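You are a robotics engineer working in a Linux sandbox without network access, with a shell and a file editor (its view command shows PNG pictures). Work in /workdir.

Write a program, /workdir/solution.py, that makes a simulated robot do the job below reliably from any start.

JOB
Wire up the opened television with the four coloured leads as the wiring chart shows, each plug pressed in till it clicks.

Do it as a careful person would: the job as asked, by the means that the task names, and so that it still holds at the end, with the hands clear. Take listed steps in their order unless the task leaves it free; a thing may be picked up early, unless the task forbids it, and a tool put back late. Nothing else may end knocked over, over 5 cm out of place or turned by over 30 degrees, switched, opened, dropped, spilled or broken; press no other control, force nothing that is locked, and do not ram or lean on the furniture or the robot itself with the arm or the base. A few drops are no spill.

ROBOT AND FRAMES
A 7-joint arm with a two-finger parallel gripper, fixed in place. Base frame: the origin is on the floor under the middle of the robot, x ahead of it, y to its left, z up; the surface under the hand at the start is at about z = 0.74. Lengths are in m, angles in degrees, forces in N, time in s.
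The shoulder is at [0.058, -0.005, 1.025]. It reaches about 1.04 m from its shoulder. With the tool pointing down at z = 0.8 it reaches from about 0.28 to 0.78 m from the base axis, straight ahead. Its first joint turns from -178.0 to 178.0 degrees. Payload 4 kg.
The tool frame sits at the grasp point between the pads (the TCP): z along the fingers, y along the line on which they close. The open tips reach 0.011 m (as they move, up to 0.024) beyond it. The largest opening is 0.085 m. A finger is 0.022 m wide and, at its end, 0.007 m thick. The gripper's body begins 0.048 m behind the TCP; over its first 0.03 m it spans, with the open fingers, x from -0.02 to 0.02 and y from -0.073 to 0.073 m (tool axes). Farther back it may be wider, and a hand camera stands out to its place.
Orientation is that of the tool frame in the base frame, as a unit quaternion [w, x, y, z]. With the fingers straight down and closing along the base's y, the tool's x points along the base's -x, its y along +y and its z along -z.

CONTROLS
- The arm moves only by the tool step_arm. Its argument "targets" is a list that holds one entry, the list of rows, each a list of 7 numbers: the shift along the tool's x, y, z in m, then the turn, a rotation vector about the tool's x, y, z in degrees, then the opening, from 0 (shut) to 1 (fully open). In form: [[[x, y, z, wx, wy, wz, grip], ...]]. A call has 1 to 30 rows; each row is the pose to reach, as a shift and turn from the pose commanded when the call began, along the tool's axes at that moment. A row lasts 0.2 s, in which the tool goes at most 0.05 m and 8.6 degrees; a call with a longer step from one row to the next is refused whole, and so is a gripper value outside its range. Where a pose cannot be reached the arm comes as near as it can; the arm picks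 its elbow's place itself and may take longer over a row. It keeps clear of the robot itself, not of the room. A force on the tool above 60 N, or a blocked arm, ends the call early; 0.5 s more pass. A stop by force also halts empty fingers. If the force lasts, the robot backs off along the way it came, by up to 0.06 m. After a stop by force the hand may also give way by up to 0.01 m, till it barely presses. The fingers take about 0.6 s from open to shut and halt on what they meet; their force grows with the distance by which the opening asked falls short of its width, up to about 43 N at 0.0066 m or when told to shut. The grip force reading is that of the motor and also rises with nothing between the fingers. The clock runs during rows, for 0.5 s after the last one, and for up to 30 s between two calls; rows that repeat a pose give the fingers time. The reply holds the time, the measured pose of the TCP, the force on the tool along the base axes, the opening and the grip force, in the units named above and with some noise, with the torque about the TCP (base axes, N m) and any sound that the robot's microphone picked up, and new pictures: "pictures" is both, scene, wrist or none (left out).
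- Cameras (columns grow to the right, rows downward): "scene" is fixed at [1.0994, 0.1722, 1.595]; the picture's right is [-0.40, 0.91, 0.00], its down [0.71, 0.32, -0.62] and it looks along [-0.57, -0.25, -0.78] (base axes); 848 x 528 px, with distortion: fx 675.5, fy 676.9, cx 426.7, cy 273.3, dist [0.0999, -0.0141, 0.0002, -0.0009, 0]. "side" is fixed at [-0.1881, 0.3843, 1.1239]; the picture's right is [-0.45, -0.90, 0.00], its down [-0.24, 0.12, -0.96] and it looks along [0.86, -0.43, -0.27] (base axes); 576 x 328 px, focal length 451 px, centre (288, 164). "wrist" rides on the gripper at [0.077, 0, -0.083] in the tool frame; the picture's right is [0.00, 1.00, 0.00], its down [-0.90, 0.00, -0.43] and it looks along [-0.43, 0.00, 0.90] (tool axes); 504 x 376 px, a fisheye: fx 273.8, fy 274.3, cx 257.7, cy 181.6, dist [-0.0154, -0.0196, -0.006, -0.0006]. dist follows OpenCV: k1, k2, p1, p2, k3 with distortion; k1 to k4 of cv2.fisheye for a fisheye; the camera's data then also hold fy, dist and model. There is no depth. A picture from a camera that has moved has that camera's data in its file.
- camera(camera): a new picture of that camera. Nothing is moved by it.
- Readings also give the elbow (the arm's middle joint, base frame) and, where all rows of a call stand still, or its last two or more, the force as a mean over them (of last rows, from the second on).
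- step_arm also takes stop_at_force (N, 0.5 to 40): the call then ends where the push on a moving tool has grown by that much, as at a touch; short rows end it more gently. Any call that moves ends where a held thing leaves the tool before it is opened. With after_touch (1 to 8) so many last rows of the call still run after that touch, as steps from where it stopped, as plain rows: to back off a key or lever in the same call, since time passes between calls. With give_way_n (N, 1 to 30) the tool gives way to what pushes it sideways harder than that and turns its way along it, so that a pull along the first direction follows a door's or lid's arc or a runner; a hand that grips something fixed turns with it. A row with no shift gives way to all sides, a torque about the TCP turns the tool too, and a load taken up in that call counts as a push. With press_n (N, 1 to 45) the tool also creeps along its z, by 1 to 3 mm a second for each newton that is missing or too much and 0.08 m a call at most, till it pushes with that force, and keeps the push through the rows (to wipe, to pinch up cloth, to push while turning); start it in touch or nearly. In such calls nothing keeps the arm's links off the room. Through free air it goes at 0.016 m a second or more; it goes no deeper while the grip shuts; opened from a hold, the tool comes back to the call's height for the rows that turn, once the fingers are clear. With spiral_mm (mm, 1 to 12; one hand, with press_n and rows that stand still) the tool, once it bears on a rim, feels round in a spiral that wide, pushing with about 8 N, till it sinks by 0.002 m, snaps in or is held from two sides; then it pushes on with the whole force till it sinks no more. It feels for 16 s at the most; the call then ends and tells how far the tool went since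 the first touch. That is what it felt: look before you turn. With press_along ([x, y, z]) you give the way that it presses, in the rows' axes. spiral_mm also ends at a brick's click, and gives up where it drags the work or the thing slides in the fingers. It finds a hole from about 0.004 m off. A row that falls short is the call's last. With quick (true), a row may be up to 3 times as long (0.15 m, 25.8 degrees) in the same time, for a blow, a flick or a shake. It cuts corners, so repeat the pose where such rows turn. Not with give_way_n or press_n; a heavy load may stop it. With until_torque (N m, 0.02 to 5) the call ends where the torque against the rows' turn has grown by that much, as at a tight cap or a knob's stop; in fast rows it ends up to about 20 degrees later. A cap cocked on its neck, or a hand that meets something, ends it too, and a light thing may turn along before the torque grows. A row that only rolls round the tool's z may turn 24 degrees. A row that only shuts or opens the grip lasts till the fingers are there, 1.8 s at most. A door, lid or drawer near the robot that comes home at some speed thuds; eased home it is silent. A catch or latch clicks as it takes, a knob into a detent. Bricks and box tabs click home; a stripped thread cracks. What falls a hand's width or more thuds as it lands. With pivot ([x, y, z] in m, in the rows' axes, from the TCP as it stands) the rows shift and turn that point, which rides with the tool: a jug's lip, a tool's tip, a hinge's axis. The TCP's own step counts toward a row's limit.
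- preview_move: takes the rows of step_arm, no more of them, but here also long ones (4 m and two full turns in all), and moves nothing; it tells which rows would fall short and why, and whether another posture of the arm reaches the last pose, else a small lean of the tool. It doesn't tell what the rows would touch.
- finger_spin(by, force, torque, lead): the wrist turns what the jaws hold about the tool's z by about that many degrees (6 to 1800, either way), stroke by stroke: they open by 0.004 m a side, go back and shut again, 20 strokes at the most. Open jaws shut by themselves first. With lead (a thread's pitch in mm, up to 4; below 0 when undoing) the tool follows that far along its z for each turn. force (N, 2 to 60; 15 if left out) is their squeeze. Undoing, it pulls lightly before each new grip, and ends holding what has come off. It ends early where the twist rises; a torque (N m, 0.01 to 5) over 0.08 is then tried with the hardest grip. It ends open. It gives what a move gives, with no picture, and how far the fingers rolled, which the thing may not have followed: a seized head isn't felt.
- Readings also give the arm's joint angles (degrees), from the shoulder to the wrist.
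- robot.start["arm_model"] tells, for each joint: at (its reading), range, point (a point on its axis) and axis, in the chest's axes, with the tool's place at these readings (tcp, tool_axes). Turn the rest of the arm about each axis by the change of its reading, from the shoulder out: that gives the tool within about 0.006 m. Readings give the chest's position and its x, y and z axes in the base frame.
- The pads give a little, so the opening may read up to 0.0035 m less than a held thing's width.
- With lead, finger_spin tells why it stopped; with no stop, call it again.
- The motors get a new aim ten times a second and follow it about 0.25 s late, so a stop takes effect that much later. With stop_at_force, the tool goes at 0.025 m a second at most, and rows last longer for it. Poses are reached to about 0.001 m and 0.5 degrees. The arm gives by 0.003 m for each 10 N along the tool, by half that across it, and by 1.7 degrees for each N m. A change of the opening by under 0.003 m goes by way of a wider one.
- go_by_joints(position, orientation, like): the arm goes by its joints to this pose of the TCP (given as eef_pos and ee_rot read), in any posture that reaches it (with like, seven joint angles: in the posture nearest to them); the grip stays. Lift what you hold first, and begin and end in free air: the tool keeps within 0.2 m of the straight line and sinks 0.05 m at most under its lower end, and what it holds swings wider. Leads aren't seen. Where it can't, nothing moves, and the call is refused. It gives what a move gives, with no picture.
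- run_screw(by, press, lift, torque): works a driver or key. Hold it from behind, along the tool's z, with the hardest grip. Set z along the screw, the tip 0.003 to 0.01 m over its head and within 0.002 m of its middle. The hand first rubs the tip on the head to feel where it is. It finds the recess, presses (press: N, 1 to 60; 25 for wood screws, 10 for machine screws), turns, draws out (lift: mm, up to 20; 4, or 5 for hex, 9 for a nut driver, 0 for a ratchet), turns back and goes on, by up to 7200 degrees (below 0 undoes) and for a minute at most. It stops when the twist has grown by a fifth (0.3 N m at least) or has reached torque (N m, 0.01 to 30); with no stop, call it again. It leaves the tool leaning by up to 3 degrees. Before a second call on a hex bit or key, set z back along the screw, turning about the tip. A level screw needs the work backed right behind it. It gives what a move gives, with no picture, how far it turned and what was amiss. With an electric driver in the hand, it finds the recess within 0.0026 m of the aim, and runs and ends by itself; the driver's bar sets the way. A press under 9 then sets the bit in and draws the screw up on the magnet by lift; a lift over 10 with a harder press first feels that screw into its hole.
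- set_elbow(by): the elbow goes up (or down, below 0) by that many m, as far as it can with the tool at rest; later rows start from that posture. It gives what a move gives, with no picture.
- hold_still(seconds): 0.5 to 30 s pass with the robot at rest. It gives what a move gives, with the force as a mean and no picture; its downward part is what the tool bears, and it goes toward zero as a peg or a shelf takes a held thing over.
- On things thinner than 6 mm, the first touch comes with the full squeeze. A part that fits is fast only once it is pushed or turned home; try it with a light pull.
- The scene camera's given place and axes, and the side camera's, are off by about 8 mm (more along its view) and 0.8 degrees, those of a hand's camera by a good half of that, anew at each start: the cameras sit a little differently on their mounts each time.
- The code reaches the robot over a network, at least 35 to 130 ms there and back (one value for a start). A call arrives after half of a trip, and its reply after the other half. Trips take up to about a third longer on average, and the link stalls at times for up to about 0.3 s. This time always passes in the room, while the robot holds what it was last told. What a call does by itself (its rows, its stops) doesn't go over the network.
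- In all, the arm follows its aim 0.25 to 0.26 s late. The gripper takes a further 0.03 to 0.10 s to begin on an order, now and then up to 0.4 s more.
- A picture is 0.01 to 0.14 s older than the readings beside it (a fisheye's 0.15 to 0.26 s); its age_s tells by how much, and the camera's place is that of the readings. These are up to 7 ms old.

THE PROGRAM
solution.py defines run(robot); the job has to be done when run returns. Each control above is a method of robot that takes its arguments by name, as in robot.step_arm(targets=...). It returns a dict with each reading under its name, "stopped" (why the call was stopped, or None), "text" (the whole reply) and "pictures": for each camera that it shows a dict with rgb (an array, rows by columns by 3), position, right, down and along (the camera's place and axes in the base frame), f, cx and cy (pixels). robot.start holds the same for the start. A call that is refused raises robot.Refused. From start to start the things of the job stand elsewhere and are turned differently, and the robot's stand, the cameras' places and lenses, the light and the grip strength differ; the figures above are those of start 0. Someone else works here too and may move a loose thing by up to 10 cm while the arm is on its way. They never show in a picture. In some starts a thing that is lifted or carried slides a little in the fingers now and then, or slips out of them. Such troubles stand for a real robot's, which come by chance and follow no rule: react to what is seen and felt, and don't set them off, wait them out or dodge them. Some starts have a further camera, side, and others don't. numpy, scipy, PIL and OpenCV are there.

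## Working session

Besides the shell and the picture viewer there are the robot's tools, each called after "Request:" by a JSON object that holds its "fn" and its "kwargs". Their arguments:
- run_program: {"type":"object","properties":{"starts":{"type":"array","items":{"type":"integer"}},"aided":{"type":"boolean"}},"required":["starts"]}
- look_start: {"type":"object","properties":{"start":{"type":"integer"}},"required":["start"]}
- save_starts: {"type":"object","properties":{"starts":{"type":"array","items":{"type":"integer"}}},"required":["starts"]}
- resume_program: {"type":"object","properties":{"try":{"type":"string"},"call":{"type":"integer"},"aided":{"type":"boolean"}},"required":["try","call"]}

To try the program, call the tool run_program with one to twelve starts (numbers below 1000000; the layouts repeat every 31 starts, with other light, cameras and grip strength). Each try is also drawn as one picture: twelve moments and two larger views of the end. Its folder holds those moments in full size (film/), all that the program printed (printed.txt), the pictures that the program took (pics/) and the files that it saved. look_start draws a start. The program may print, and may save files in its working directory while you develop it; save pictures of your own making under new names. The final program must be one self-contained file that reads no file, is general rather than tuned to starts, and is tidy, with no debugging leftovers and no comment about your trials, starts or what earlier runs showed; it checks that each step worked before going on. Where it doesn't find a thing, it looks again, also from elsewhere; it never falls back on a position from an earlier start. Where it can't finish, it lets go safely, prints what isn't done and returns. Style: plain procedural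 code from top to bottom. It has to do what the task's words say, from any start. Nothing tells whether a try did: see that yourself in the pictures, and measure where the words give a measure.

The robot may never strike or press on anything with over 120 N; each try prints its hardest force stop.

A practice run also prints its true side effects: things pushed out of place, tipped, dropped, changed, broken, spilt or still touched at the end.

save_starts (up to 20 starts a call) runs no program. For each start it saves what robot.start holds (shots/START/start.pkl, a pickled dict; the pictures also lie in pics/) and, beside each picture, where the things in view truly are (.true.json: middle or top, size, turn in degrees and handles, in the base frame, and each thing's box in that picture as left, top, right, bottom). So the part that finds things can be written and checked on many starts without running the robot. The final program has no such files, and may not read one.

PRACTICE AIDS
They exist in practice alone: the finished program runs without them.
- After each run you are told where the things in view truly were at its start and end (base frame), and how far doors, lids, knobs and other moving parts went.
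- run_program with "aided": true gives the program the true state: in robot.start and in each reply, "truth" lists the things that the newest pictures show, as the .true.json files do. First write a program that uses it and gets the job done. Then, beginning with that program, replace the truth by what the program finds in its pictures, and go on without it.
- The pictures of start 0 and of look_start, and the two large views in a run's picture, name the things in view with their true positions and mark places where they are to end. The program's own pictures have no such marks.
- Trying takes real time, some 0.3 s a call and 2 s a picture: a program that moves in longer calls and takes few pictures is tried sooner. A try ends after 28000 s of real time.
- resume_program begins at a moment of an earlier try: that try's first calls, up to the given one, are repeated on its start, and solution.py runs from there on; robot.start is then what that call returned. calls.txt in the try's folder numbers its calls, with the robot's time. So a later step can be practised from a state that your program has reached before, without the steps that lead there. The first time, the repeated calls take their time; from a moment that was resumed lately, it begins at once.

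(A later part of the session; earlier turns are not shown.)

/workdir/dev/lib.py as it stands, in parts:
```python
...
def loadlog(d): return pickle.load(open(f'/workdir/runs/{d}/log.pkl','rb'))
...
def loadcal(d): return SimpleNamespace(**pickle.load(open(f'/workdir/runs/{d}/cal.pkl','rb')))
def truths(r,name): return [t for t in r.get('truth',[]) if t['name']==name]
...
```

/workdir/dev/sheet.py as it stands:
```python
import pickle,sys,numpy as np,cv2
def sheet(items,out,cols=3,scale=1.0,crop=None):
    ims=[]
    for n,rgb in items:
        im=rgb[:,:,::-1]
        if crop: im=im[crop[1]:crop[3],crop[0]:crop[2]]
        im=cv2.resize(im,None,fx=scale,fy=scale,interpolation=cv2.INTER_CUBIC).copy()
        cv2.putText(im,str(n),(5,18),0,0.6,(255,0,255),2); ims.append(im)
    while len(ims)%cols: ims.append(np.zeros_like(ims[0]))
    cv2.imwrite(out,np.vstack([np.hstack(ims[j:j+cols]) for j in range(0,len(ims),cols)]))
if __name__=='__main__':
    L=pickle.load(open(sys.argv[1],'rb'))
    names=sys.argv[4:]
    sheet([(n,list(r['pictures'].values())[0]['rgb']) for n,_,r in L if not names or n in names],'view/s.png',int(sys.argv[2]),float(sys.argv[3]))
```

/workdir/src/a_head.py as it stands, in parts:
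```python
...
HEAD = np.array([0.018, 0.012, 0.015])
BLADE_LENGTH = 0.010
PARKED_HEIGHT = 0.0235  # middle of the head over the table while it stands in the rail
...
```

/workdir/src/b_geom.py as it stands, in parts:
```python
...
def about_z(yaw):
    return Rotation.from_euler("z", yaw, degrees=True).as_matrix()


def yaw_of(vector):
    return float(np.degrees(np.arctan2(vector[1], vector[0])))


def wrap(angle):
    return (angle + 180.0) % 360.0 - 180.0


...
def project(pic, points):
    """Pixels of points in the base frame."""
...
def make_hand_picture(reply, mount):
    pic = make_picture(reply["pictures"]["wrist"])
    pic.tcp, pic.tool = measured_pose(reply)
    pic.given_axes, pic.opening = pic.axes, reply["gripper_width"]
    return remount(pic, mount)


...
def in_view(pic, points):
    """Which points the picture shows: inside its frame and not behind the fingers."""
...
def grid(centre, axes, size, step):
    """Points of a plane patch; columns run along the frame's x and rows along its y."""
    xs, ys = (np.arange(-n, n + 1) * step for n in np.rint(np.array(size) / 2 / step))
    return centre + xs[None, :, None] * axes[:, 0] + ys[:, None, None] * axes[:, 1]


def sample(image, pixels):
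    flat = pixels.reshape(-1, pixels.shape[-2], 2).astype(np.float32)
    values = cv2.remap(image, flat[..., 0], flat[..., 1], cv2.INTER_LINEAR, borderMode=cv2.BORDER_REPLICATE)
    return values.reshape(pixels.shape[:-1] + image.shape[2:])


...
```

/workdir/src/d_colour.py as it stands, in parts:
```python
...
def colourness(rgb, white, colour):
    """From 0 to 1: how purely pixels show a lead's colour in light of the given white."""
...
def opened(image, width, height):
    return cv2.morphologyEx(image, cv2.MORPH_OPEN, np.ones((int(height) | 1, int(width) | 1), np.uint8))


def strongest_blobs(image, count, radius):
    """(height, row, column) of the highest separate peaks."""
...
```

View /workdir/view/a.png

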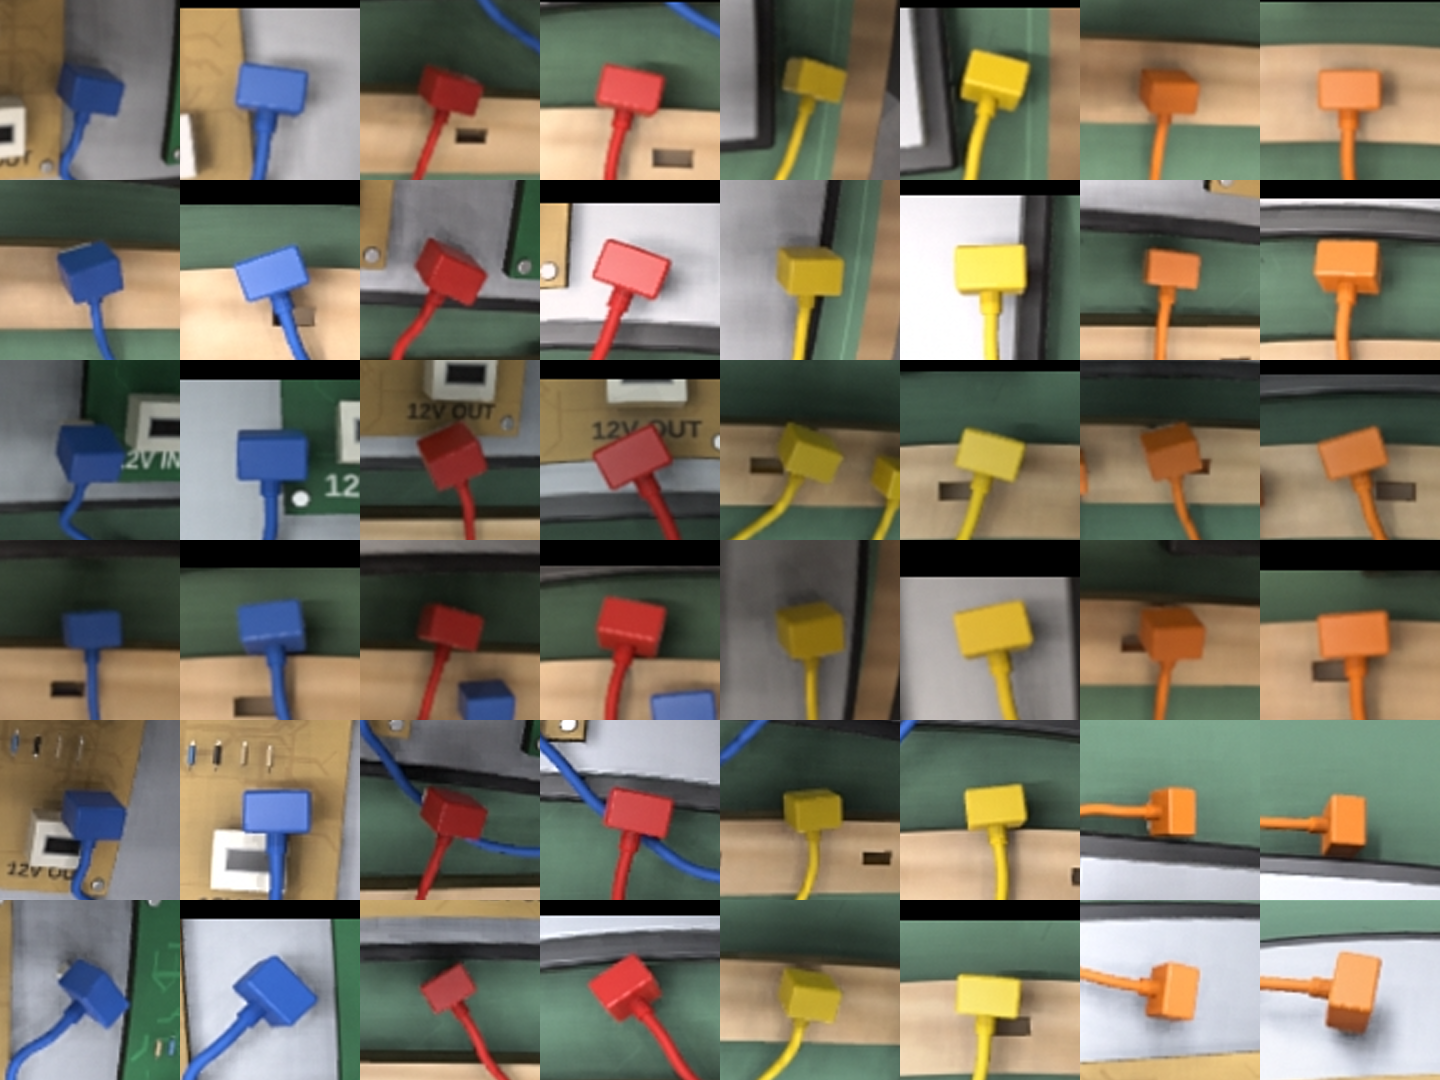

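```bash
cd /workdir && cat > src/e_plug.py <<'E'


# ---------------------------------------------------------------- finding plugs

def head_outline():
    """Sample points of the head's edges and faces, with the faces' outward normals."""
    axes, along = np.eye(3), np.linspace(-0.75, 0.75, 6)
    edges, sides, faces, normals = [], [], [], []
    for k in range(3):
        a, b = axes[k - 1], axes[k - 2]
        for sign in (-1, 1):
            faces.append([sign * axes[k] + u * a + v * b for u in along[::2] + 0.15 for v in along[::2] + 0.15])
            normals.append(sign * axes[k])
            for other in (-1, 1):
                edges.append([sign * a + other * b + u * axes[k] for u in along])
                sides.append([sign * a, other * b])
    return np.array(edges) * HEAD / 2, np.array(sides), np.array(faces) * HEAD / 2, np.array(normals)


def head_scores(pic, layers, places, turns):
    """For each pose of a plug: how well it explains a picture's edges, its colour, and the lead leaving it."""
    edges, sides, faces, normals = head_outline()
    eye = np.einsum("nji,nj->ni", turns, pic.place - places)

    def facing(normal):
        return (eye @ normal.T - np.abs(normal) @ HEAD / 2) / np.linalg.norm(eye, axis=1)[:, None]

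    def pixels(points):
        return project(pic, places[:, None, None] + points @ turns.transpose(0, 2, 1)[:, None])

    first, second = facing(sides[:, 0]), facing(sides[:, 1])
    line = pixels(edges)
    run_of = line[:, :, -1] - line[:, :, 0]
    length = np.linalg.norm(run_of, axis=-1) + 1e-9
    across = run_of[..., ::-1] * (1, -1) / length[..., None]
    outward = (across * (line.mean(2) - project(pic, places)[:, None])).sum(-1, keepdims=True)
    across = (across * np.sign(outward))[:, :, None]
    jump = (sample(layers, line - 0.7 * across) - sample(layers, line + 0.7 * across)).mean(2)
    shown = np.maximum(first, second) > 0
    rim = length * shown * (np.minimum(first, second) < 0.1)
    weight = np.where(rim > 0, rim, 0.5 * length * shown)
    contrast = (np.sqrt(np.linalg.norm(jump[..., :3], axis=-1)) * weight).sum(1) / weight.sum(1)

    area = np.maximum(facing(normals), 0)
    inside = (sample(layers, pixels(faces))[..., 3].mean(2) * area).sum(1) / area.sum(1)
    outside = (sample(layers, line + 2.5 * across)[..., 3].mean(2) * rim).sum(1) / rim.sum(1)
    stub = np.array([[[x, y, LEAD_LEVEL] for y in (-0.011, -0.014, -0.017)] for x in (-0.006, 0, 0.006)])
    left, middle, right = sample(layers, pixels(stub))[..., 3].mean(2).T
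    return contrast, inside - outside, middle - (left + right) / 2


def picture_layers(pic, white, colour):
    """Log colours for the edges and, as a fourth layer, the lead's colour."""
    return cv2.GaussianBlur(np.dstack([np.log(pic.rgb + 12), colourness(pic.rgb, white, colour)]), (0, 0), 0.6)


def fit_plug(pics, white, colour, place, turn, spread, count=1500):
    """A plug's pose near a guess; spread is the search width along (m) and about (degrees) its own axes."""
    layers = [picture_layers(pic, white, colour) for pic in pics]
    random, spread = np.random.default_rng(0), np.array(spread, float)
    trials = random.uniform(-1, 1, (count, 6)) * spread
    reach = np.minimum(spread, (0.008, 0.008, 0.008, 35, 35, 35))
    for narrowing in 0.3 * 0.68 ** np.arange(9):
        places = place + trials[:, :3] @ turn.T
        turns = turn @ Rotation.from_euler("xyz", trials[:, 3:], degrees=True).as_matrix()
        terms = np.mean([head_scores(p, l, places, turns) for p, l in zip(pics, layers)], 0)
        scores = (1.0, 0.6, 0.2) @ terms
        best = np.argsort(-scores)[:12]
        nearby = trials[best].repeat(20, 0) + random.normal(size=(240, 6)) * reach * narrowing
        trials = np.clip(np.vstack([trials[best], nearby]), -spread, spread)
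    k = best[0]
    return SimpleNamespace(place=places[k], turn=turns[k], score=scores[k], colour=terms[1, k], lead=terms[2, k])


def plug_spots(pics, white, colour, centre, axes, size):
    """Places in a region where the pictures agree on a patch of the colour as large as a plug's head."""
    layers = [picture_layers(pic, white, colour)[..., 3].copy() for pic in pics]
    stack, heights = [], centre[2] + np.arange(-0.028, 0.025, 0.004)
    for height in heights:
        points = grid(np.r_[centre[:2], height], axes, size, 0.002)
        seen = np.array([in_view(pic, points) for pic in pics])
        values = np.array([sample(layer, project(pic, points)) for pic, layer in zip(pics, layers)])
        agreed = (np.where(seen, values, 1).min(0) * (seen.sum(0) >= 2)).astype(np.float32) ** 2
        stack.append(cv2.blur(opened(agreed, 3, 3) - opened(agreed, 15, 15), (7, 7)))
    stack = np.array(stack)
    return [np.r_[points[row, col, :2], heights[stack[:, row, col].argmax()]]
            for value, row, col in strongest_blobs(stack.max(0), 5, 10) if value > 0.03]


def showing(pics, place):
    """The pictures that show all of a plug's head at a place."""
    corners = place + 0.011 * np.array([[x, y, z] for x in (-1, 1) for y in (-1, 1) for z in (-0.7, 0.7)])
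    return [pic for pic in pics if in_view(pic, corners).all()]


def is_plug(fit):
    return fit.colour > 0.2 and fit.lead > 0.05


def find_plugs(pics, white, colour, centre, axes, size):
    """The plugs of a colour that stand in a region, the clearest first."""
    fits = []
    for spot in plug_spots(pics, white, colour, centre, axes, size):
        views = showing(pics, spot)
        if len(views) >= 2:
            fits.append(fit_plug(views, white, colour, spot, axes, (0.004, 0.004, 0.008, 25, 25, 180), 4000))
    return sorted(fits, key=lambda fit: -fit.score)
E
sed -i 's/^BLADE_LENGTH = 0.010/BLADE_LENGTH = 0.010\nLEAD_LEVEL = -0.0015/' src/a_head.py
cat > dev/t13.py <<'E'
exec(open('/workdir/dev/lib.py').read())
from multiprocessing import Pool
def one(s):
    out=[];ims=[]
    d=f'007_start{s}'; L=loadlog(d); c=loadcal(d)
    for i,kind,colour,p in c.marks:
        if kind!='dropped': continue
        rs=[r for n,a,r in L[i:] if r.get('pictures') and 'wrist' in r['pictures']][:4]
        T={tuple(t['centre']):t for r in rs for t in truths(r,colour+' plug')}.values()
        pics=[make_hand_picture(r,c.mount) for r in rs]
        t0=time.time()
        fits=find_plugs([pics[0],pics[2],pics[3]],c.white,colour,np.r_[p[:2],c.tv.origin[2]],about_z(c.tv.yaw),(0.3,0.3))
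        out.append(f'{s} {colour} {time.time()-t0:.1f}s')
        for f in fits:
            ce=f.place-0.005*f.turn[:,2]
            t=min(T,key=lambda t:np.linalg.norm(ce-t['centre']))
            e=(ce-t['centre'])*1000
            out.append('    %.2f c%.2f l%.2f '%(f.score,f.colour,f.lead)+(f"err {np.round(e,1)} yaw {wrap(yaw_of(f.turn[:,0])-t['yaw']):.0f} tilt {np.degrees(np.arccos(f.turn[2,2])):.0f}/{t['tilt']}" if np.linalg.norm(e)<12 else 'FALSE '+str(np.round(about_z(c.tv.yaw).T@(f.place-c.tv.origin),3))))
    return out
for o in Pool(6).map(one,(1,2,3,4,6,7)): print('\n'.join(o))
E
nproc; OMP_NUM_THREADS=1 python3 dev/t13.py
```

```text
2multiprocessing.pool.RemoteTraceback: 
"""
Traceback (most recent call last):
  File "/workdir/dev/t13.py", line 12, in one
    fits=find_plugs([pics[0],pics[2],pics[3]],c.white,colour,np.r_[p[:2],c.tv.origin[2]],about_z(c.tv.yaw),(0.3,0.3))
  File "<string>", line 439, in find_plugs
  File "<string>", line 399, in fit_plug
  File "<string>", line 371, in head_scores
  File "<string>", line 150, in sample
cv2.error: OpenCV(4.12.0) /io/opencv/modules/imgproc/src/imgwarp.cpp:1713: error: (-215:Assertion failed) dst.cols < SHRT_MAX && dst.rows < SHRT_MAX && src.cols < SHRT_MAX && src.rows < SHRT_MAX in function 'remap'

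"""

The above exception was the direct cause of the following exception:

Traceback (most recent call last):
  File "/workdir/dev/t13.py", line 20, in <module>
    for o in Pool(6).map(one,(1,2,3,4,6,7)): print('\n'.join(o))
             ~~~~~~~~~~~^^^^^^^^^^^^^^^^^^^
cv2.error: OpenCV(4.12.0) /io/opencv/modules/imgproc/src/imgwarp.cpp:1713: error: (-215:Assertion failed) dst.cols < SHRT_MAX && dst.rows < SHRT_MAX && src.cols < SHRT_MAX && src.rows < SHRT_MAX in function 'remap'
```

```bash
cd /workdir && sed -i 's/flat = pixels.reshape(-1, pixels.shape\[-2\], 2)/flat = pixels.reshape(len(pixels), -1, 2)/' src/b_geom.py && sed -i 's/Pool(6)/Pool(2)/' dev/t13.py && OMP_NUM_THREADS=1 python3 dev/t13.py
```

```text
1 blue 2.1s
    1.11 c0.53 l0.58 err [ 0.2 -0.3 -0.1] yaw 0 tilt 4/0
    0.87 c0.37 l0.58 err [-0.2  0.3 -0.7] yaw 1 tilt 5/3
1 red 1.9s
    1.13 c0.51 l0.65 err [ 0.8  1.  -0.1] yaw 1 tilt 7/7
    0.97 c0.48 l0.71 err [-0.1  0.9 -0.5] yaw -1 tilt 9/5
1 yellow 4.5s
    1.28 c0.60 l0.76 err [0.8 0.8 1.4] yaw 1 tilt 16/16
    1.11 c0.46 l0.71 err [ 0.6  1.2 -0.3] yaw 1 tilt 1/1
    0.64 c0.24 l-0.01 FALSE [ 0.108 -0.094 -0.019]
    0.60 c0.18 l0.61 FALSE [ 0.114 -0.17  -0.019]
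    0.54 c0.13 l0.65 FALSE [ 0.118 -0.155 -0.01 ]
1 orange 4.5s
    0.77 c0.24 l0.60 err [-0.4  0.7  0.8] yaw 2 tilt 2/0
    0.75 c0.24 l0.60 err [1.1 0.8 0.5] yaw 2 tilt 2/0
    0.47 c0.12 l0.03 FALSE [-0.081 -0.181 -0.019]
    0.43 c0.13 l-0.03 FALSE [-0.158 -0.163 -0.028]
    0.42 c0.14 l0.06 FALSE [-0.109 -0.175 -0.012]
2 blue 1.9s
    0.93 c0.42 l0.54 err [-0.4  0.4 -0. ] yaw 1 tilt 7/6
    0.91 c0.30 l0.58 err [-0.  0.  1.] yaw 0 tilt 6/6
2 red 1.5s
    1.19 c0.57 l0.70 err [-0.3  0.9 -0.2] yaw -1 tilt 1/0
    1.08 c0.47 l0.65 err [-0.3 -0.1  0.4] yaw -1 tilt 3/2
2 yellow 3.0s
    1.10 c0.41 l0.64 err [-0.1  0.6 -0. ] yaw 2 tilt 2/0
    1.04 c0.48 l0.69 err [-0.4  0.5  0.4] yaw 0 tilt 4/4
    0.66 c0.21 l-0.08 FALSE [ 0.115 -0.102 -0.018]
    0.63 c0.19 l0.08 FALSE [ 0.141 -0.082  0.018]
2 orange 3.5s
    1.13 c0.50 l0.72 err [-0.2 -0.3  1.5] yaw 1 tilt 14/18
    0.89 c0.29 l0.60 err [ 0.7  0.3 -0.6] yaw 0 tilt 7/6
    0.30 c0.14 l0.17 FALSE [-0.313 -0.244 -0.027]
    0.28 c0.13 l0.17 FALSE [-0.313 -0.224 -0.027]
    0.20 c0.04 l0.01 FALSE [-0.305 -0.187 -0.008]
3 blue 2.0s
    1.06 c0.51 l0.63 err [ 0.3 -0.2  0.7] yaw 2 tilt 6/0
    1.00 c0.49 l0.48 err [ 0.1 -0.1 -0.5] yaw 1 tilt 17/16
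    0.57 c0.22 l-0.03 FALSE [ 0.115 -0.132 -0.018]
3 red 3.0s
    1.19 c0.62 l0.68 err [-0.1  0.   0.9] yaw -4 tilt 4/0
    1.04 c0.53 l0.63 err [-0.5  0.7  1. ] yaw 1 tilt 8/5
    0.63 c0.32 l0.09 FALSE [ 0.067 -0.088 -0.008]
    0.62 c0.21 l-0.04 FALSE [ 0.063 -0.166 -0.028]
3 yellow 1.8s
    1.07 c0.62 l0.67 err [-0.1  0.2 -0.1] yaw 1 tilt 2/3
    1.02 c0.53 l0.66 err [ 0.3  0.2 -0.7] yaw 0 tilt 7/7
3 orange 4.2s
    0.91 c0.43 l0.46 err [-0.7 -0.1  0.7] yaw 1 tilt 8/7
    0.90 c0.32 l0.62 err [-0.4 -0.1  1.1] yaw 2 tilt 1/0
    0.59 c0.12 l0.01 FALSE [-0.016 -0.172 -0.019]
    0.49 c0.07 l0.08 FALSE [-0.165 -0.157 -0.028]
    0.44 c0.04 l0.13 FALSE [-0.13  -0.16  -0.028]
4 blue 1.8s
    1.01 c0.49 l0.59 err [-1.2  0.9  0.2] yaw -3 tilt 16/15
    0.92 c0.34 l0.60 err [-0.4 -0.   0.5] yaw 2 tilt 5/5
4 red 2.2s
    1.10 c0.51 l0.63 err [ 0.6 -0.2 -1.2] yaw 0 tilt 8/7
    1.09 c0.55 l0.69 err [-0.   0.6 -0. ] yaw 0 tilt 16/15
4 yellow 2.3s
    1.11 c0.52 l0.68 err [-1.2 -0.   0.3] yaw 1 tilt 1/0
    1.03 c0.56 l0.72 err [-0.4  0.2 -0.4] yaw 1 tilt 2/1
4 orange 5.9s
    0.85 c0.33 l0.61 err [-0.6 -0.5  1. ] yaw 0 tilt 3/0
    0.84 c0.38 l0.42 err [-0.9  0.  -0.5] yaw 1 tilt 9/7
    0.47 c0.13 l0.08 FALSE [-0.234 -0.156 -0.031]
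    0.47 c0.08 l-0.00 FALSE [-0.099 -0.174 -0.019]
    0.45 c0.08 l0.00 FALSE [-0.26  -0.154 -0.031]
6 blue 1.8s
    1.17 c0.55 l0.60 err [-1.2  0.9  3. ] yaw -1 tilt 1/0
    0.90 c0.37 l0.57 err [-1.1 -0.2  0.2] yaw -2 tilt 5/2
6 red 2.9s
    1.27 c0.59 l0.59 err [ 0.6  0.8 -2.8] yaw 3 tilt 8/6
    1.10 c0.54 l0.69 err [-0.9 -0.6 -0.2] yaw -1 tilt 7/7
    0.88 c0.44 l0.29 FALSE [-0.138 -0.213 -0.034]
    0.79 c0.33 l0.27 FALSE [-0.109 -0.191 -0.003]
6 yellow 3.0s
    1.17 c0.54 l0.75 err [-0.5 -0.7 -0.3] yaw 2 tilt 8/7
    1.14 c0.71 l0.66 err [-0.3 -0.2 -0.1] yaw 0 tilt 5/7
    0.47 c0.16 l0.67 FALSE [ 0.177 -0.209 -0.023]
6 orange 2.8s
    1.06 c0.48 l0.71 FALSE [-0.224 -0.088 -0.036]
    0.73 c0.18 l0.59 FALSE [-0.184 -0.201 -0.022]
    0.64 c0.16 l-0.00 FALSE [-0.157 -0.197 -0.024]
    0.59 c0.18 l0.01 FALSE [-0.176 -0.174  0.01 ]
7 blue 3.6s
    1.07 c0.51 l0.62 err [0.2 0.9 1.3] yaw 1 tilt 14/17
    1.04 c0.52 l0.59 err [1.1 0.1 2.1] yaw -3 tilt 4/1
    0.41 c0.13 l-0.01 FALSE [0.022 0.051 0.003]
    0.40 c0.15 l0.00 FALSE [-0.041  0.045 -0.001]
7 red 3.7s
    1.30 c0.65 l0.66 err [-1.4  0.2 -0.2] yaw 0 tilt 3/0
    1.11 c0.56 l0.70 err [0.  0.  1.8] yaw -0 tilt 20/20
    0.84 c0.33 l0.17 FALSE [ 0.075 -0.084 -0.029]
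    0.60 c0.09 l0.63 FALSE [ 0.06  -0.164 -0.008]
7 yellow 1.8s
    1.08 c0.64 l0.67 err [-0.5  0.5  0.8] yaw 1 tilt 2/3
    1.03 c0.53 l0.67 err [0.3 1.  0.6] yaw 1 tilt 8/6
7 orange 3.4s
    0.73 c0.17 l0.33 FALSE [-0.144 -0.18  -0.027]
    0.71 c0.20 l0.51 FALSE [-0.19  -0.174 -0.026]
    0.62 c0.23 l-0.00 FALSE [-0.131 -0.161 -0.016]
    0.54 c0.20 l0.01 FALSE [-0.161 -0.191 -0.033]
```

```bash
cd /workdir && cat > dev/t14.py <<'E'
exec(open('/workdir/dev/lib.py').read())
L=loadlog('007_start6')
for i,(n,a,r) in enumerate(L):
    if i>=76 and 'eef_pos' in r:
        print(i,[k for k in a if k!='targets'],r['eef_pos'],r['wrist_force'],r['gripper_width'],[l[:50] for l in r['text'].split('\n') if l.startswith(('heard','stopp'))],[(t['centre'],t['yaw'],t['tilt']) for t in truths(r,'orange plug')])
E
python3 dev/t14.py
```

```text
76 ['stop_at_force'] [0.5486, 0.5274, 0.7873] [0.5, -0.4, -0.3] 0.0261 [] [([0.593, 0.572, 0.758], -135.0, 0), ([0.556, 0.535, 0.758], -135.0, 0)]
77 [] [0.5484, 0.5272, 0.7888] [0.2, -1.2, 0.3] 0.0117 [] [([0.593, 0.572, 0.758], -135.0, 0), ([0.556, 0.535, 0.759], -136.0, 1)]
78 ['pictures'] [0.561, 0.4046, 0.8507] [-0.7, 0.6, 0.8] 0.0117 [] [([0.595, 0.572, 0.761], -130.0, 11), ([0.57, 0.412, 0.821], -141.0, 1)]
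79 [] [0.5729, 0.3889, 0.8273] [0.1, 0.3, -1.0] 0.0117 [] [([0.594, 0.572, 0.761], -128.0, 8), ([0.582, 0.396, 0.798], -141.0, 1)]
80 [] [0.5744, 0.3892, 0.8271] [-0.6, 0.3, -0.4] 0.0117 [] [([0.594, 0.573, 0.761], -128.0, 8), ([0.583, 0.396, 0.797], -140.0, 1)]
81 [] [0.5733, 0.3881, 0.8261] [-0.1, 0.5, -0.1] 0.0117 [] [([0.594, 0.573, 0.761], -128.0, 8), ([0.582, 0.395, 0.796], -140.0, 1)]
82 ['stop_at_force'] [0.5736, 0.3881, 0.8144] [-5.3, -1.8, 11.9] 0.0117 ['heard: snap'] [([0.594, 0.573, 0.761], -128.0, 9), ([0.582, 0.396, 0.785], -140.0, 2)]
83 [] [0.5735, 0.3881, 0.8143] [0.2, -0.2, 0.6] 0.0261 [] [([0.594, 0.573, 0.761], -128.0, 9), ([0.582, 0.396, 0.785], -140.0, 2)]
84 [] [0.5725, 0.388, 0.8465] [-0.4, 0.9, -0.4] 0.0261 [] [([0.594, 0.573, 0.761], -128.0, 9), ([0.582, 0.396, 0.785], -140.0, 2)]
85 [] [0.5865, 0.5595, 0.8561] [-0.5, -0.7, 0.1] 0.0261 [] [([0.594, 0.573, 0.761], -128.0, 9), ([0.582, 0.396, 0.785], -140.0, 2)]
86 ['pictures'] [0.5398, 0.5819, 0.8293] [0.3, -0.3, -0.2] 0.0261 [] [([0.594, 0.573, 0.761], -128.0, 9), ([0.582, 0.396, 0.785], -140.0, 2)]
87 ['pictures'] [0.6035, 0.5193, 0.8306] [0.2, 0.5, 0.3] 0.0261 [] [([0.594, 0.573, 0.761], -128.0, 9), ([0.582, 0.396, 0.785], -140.0, 2)]
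88 ['pictures'] [0.5829, 0.5611, 0.8133] [0.2, -0.4, 0.4] 0.0261 [] [([0.594, 0.573, 0.761], -128.0, 9), ([0.582, 0.396, 0.785], -140.0, 2)]
89 [] [0.5879, 0.5638, 0.8071] [0.2, 0.4, 0.3] 0.0261 [] [([0.594, 0.573, 0.761], -128.0, 9), ([0.582, 0.396, 0.785], -140.0, 2)]
90 [] [0.5869, 0.5653, 0.8086] [0.3, -0.7, -0.1] 0.0261 [] [([0.594, 0.573, 0.761], -128.0, 9), ([0.582, 0.396, 0.785], -140.0, 2)]
91 ['stop_at_force'] [0.5881, 0.5642, 0.7886] [0.3, -0.3, 0.1] 0.0261 [] [([0.594, 0.573, 0.76], -129.0, 9), ([0.582, 0.396, 0.785], -140.0, 2)]
92 [] [0.5876, 0.5644, 0.7886] [-0.8, 1.4, 0.1] 0.0125 [] [([0.594, 0.572, 0.76], -133.0, 8), ([0.582, 0.396, 0.785], -140.0, 2)]
93 [] [0.6372, 0.4472, 0.8502] [-0.4, -0.1, -0.5] 0.0125 [] [([0.645, 0.454, 0.822], -138.0, 8), ([0.582, 0.396, 0.785], -140.0, 2)]
94 [] [0.6368, 0.4477, 0.8501] [0.5, 0.1, -0.4] 0.0503 [] [([0.658, 0.459, 0.753], -136.0, 13), ([0.582, 0.396, 0.785], -140.0, 2)]
95 ['pictures'] [0.637, 0.4481, 0.8907] [0.3, 0.0, 0.2] 0.0503 [] [([0.658, 0.459, 0.753], -136.0, 13), ([0.582, 0.396, 0.785], -140.0, 2)]
97 ['pictures'] [0.5803, 0.4683, 0.8458] [0.1, -0.3, -0.4] 0.03 [] [([0.658, 0.459, 0.753], -136.0, 13), ([0.582, 0.396, 0.785], -140.0, 2)]
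98 ['pictures'] [0.6426, 0.4448, 0.8358] [-1.1, -0.1, -0.5] 0.03 [] [([0.658, 0.459, 0.753], -136.0, 13), ([0.582, 0.396, 0.785], -140.0, 2)]
99 ['pictures'] [0.6661, 0.3838, 0.8449] [0.3, -0.2, -0.1] 0.03 [] [([0.658, 0.459, 0.753], -136.0, 13), ([0.582, 0.396, 0.785], -140.0, 2)]
100 ['pictures'] [0.5846, 0.3883, 0.815] [0.4, 2.8, 8.3] 0.0355 ['heard: pop'] [([0.658, 0.459, 0.752], -137.0, 15), ([0.575, 0.39, 0.79], -150.0, 54)]
101 ['pictures'] [0.4878, 0.3125, 0.9606] [-0.4, -0.1, -0.8] 0.0303 [] [([0.658, 0.459, 0.752], -141.0, 16), ([0.574, 0.396, 0.792], -156.0, 15)]
```

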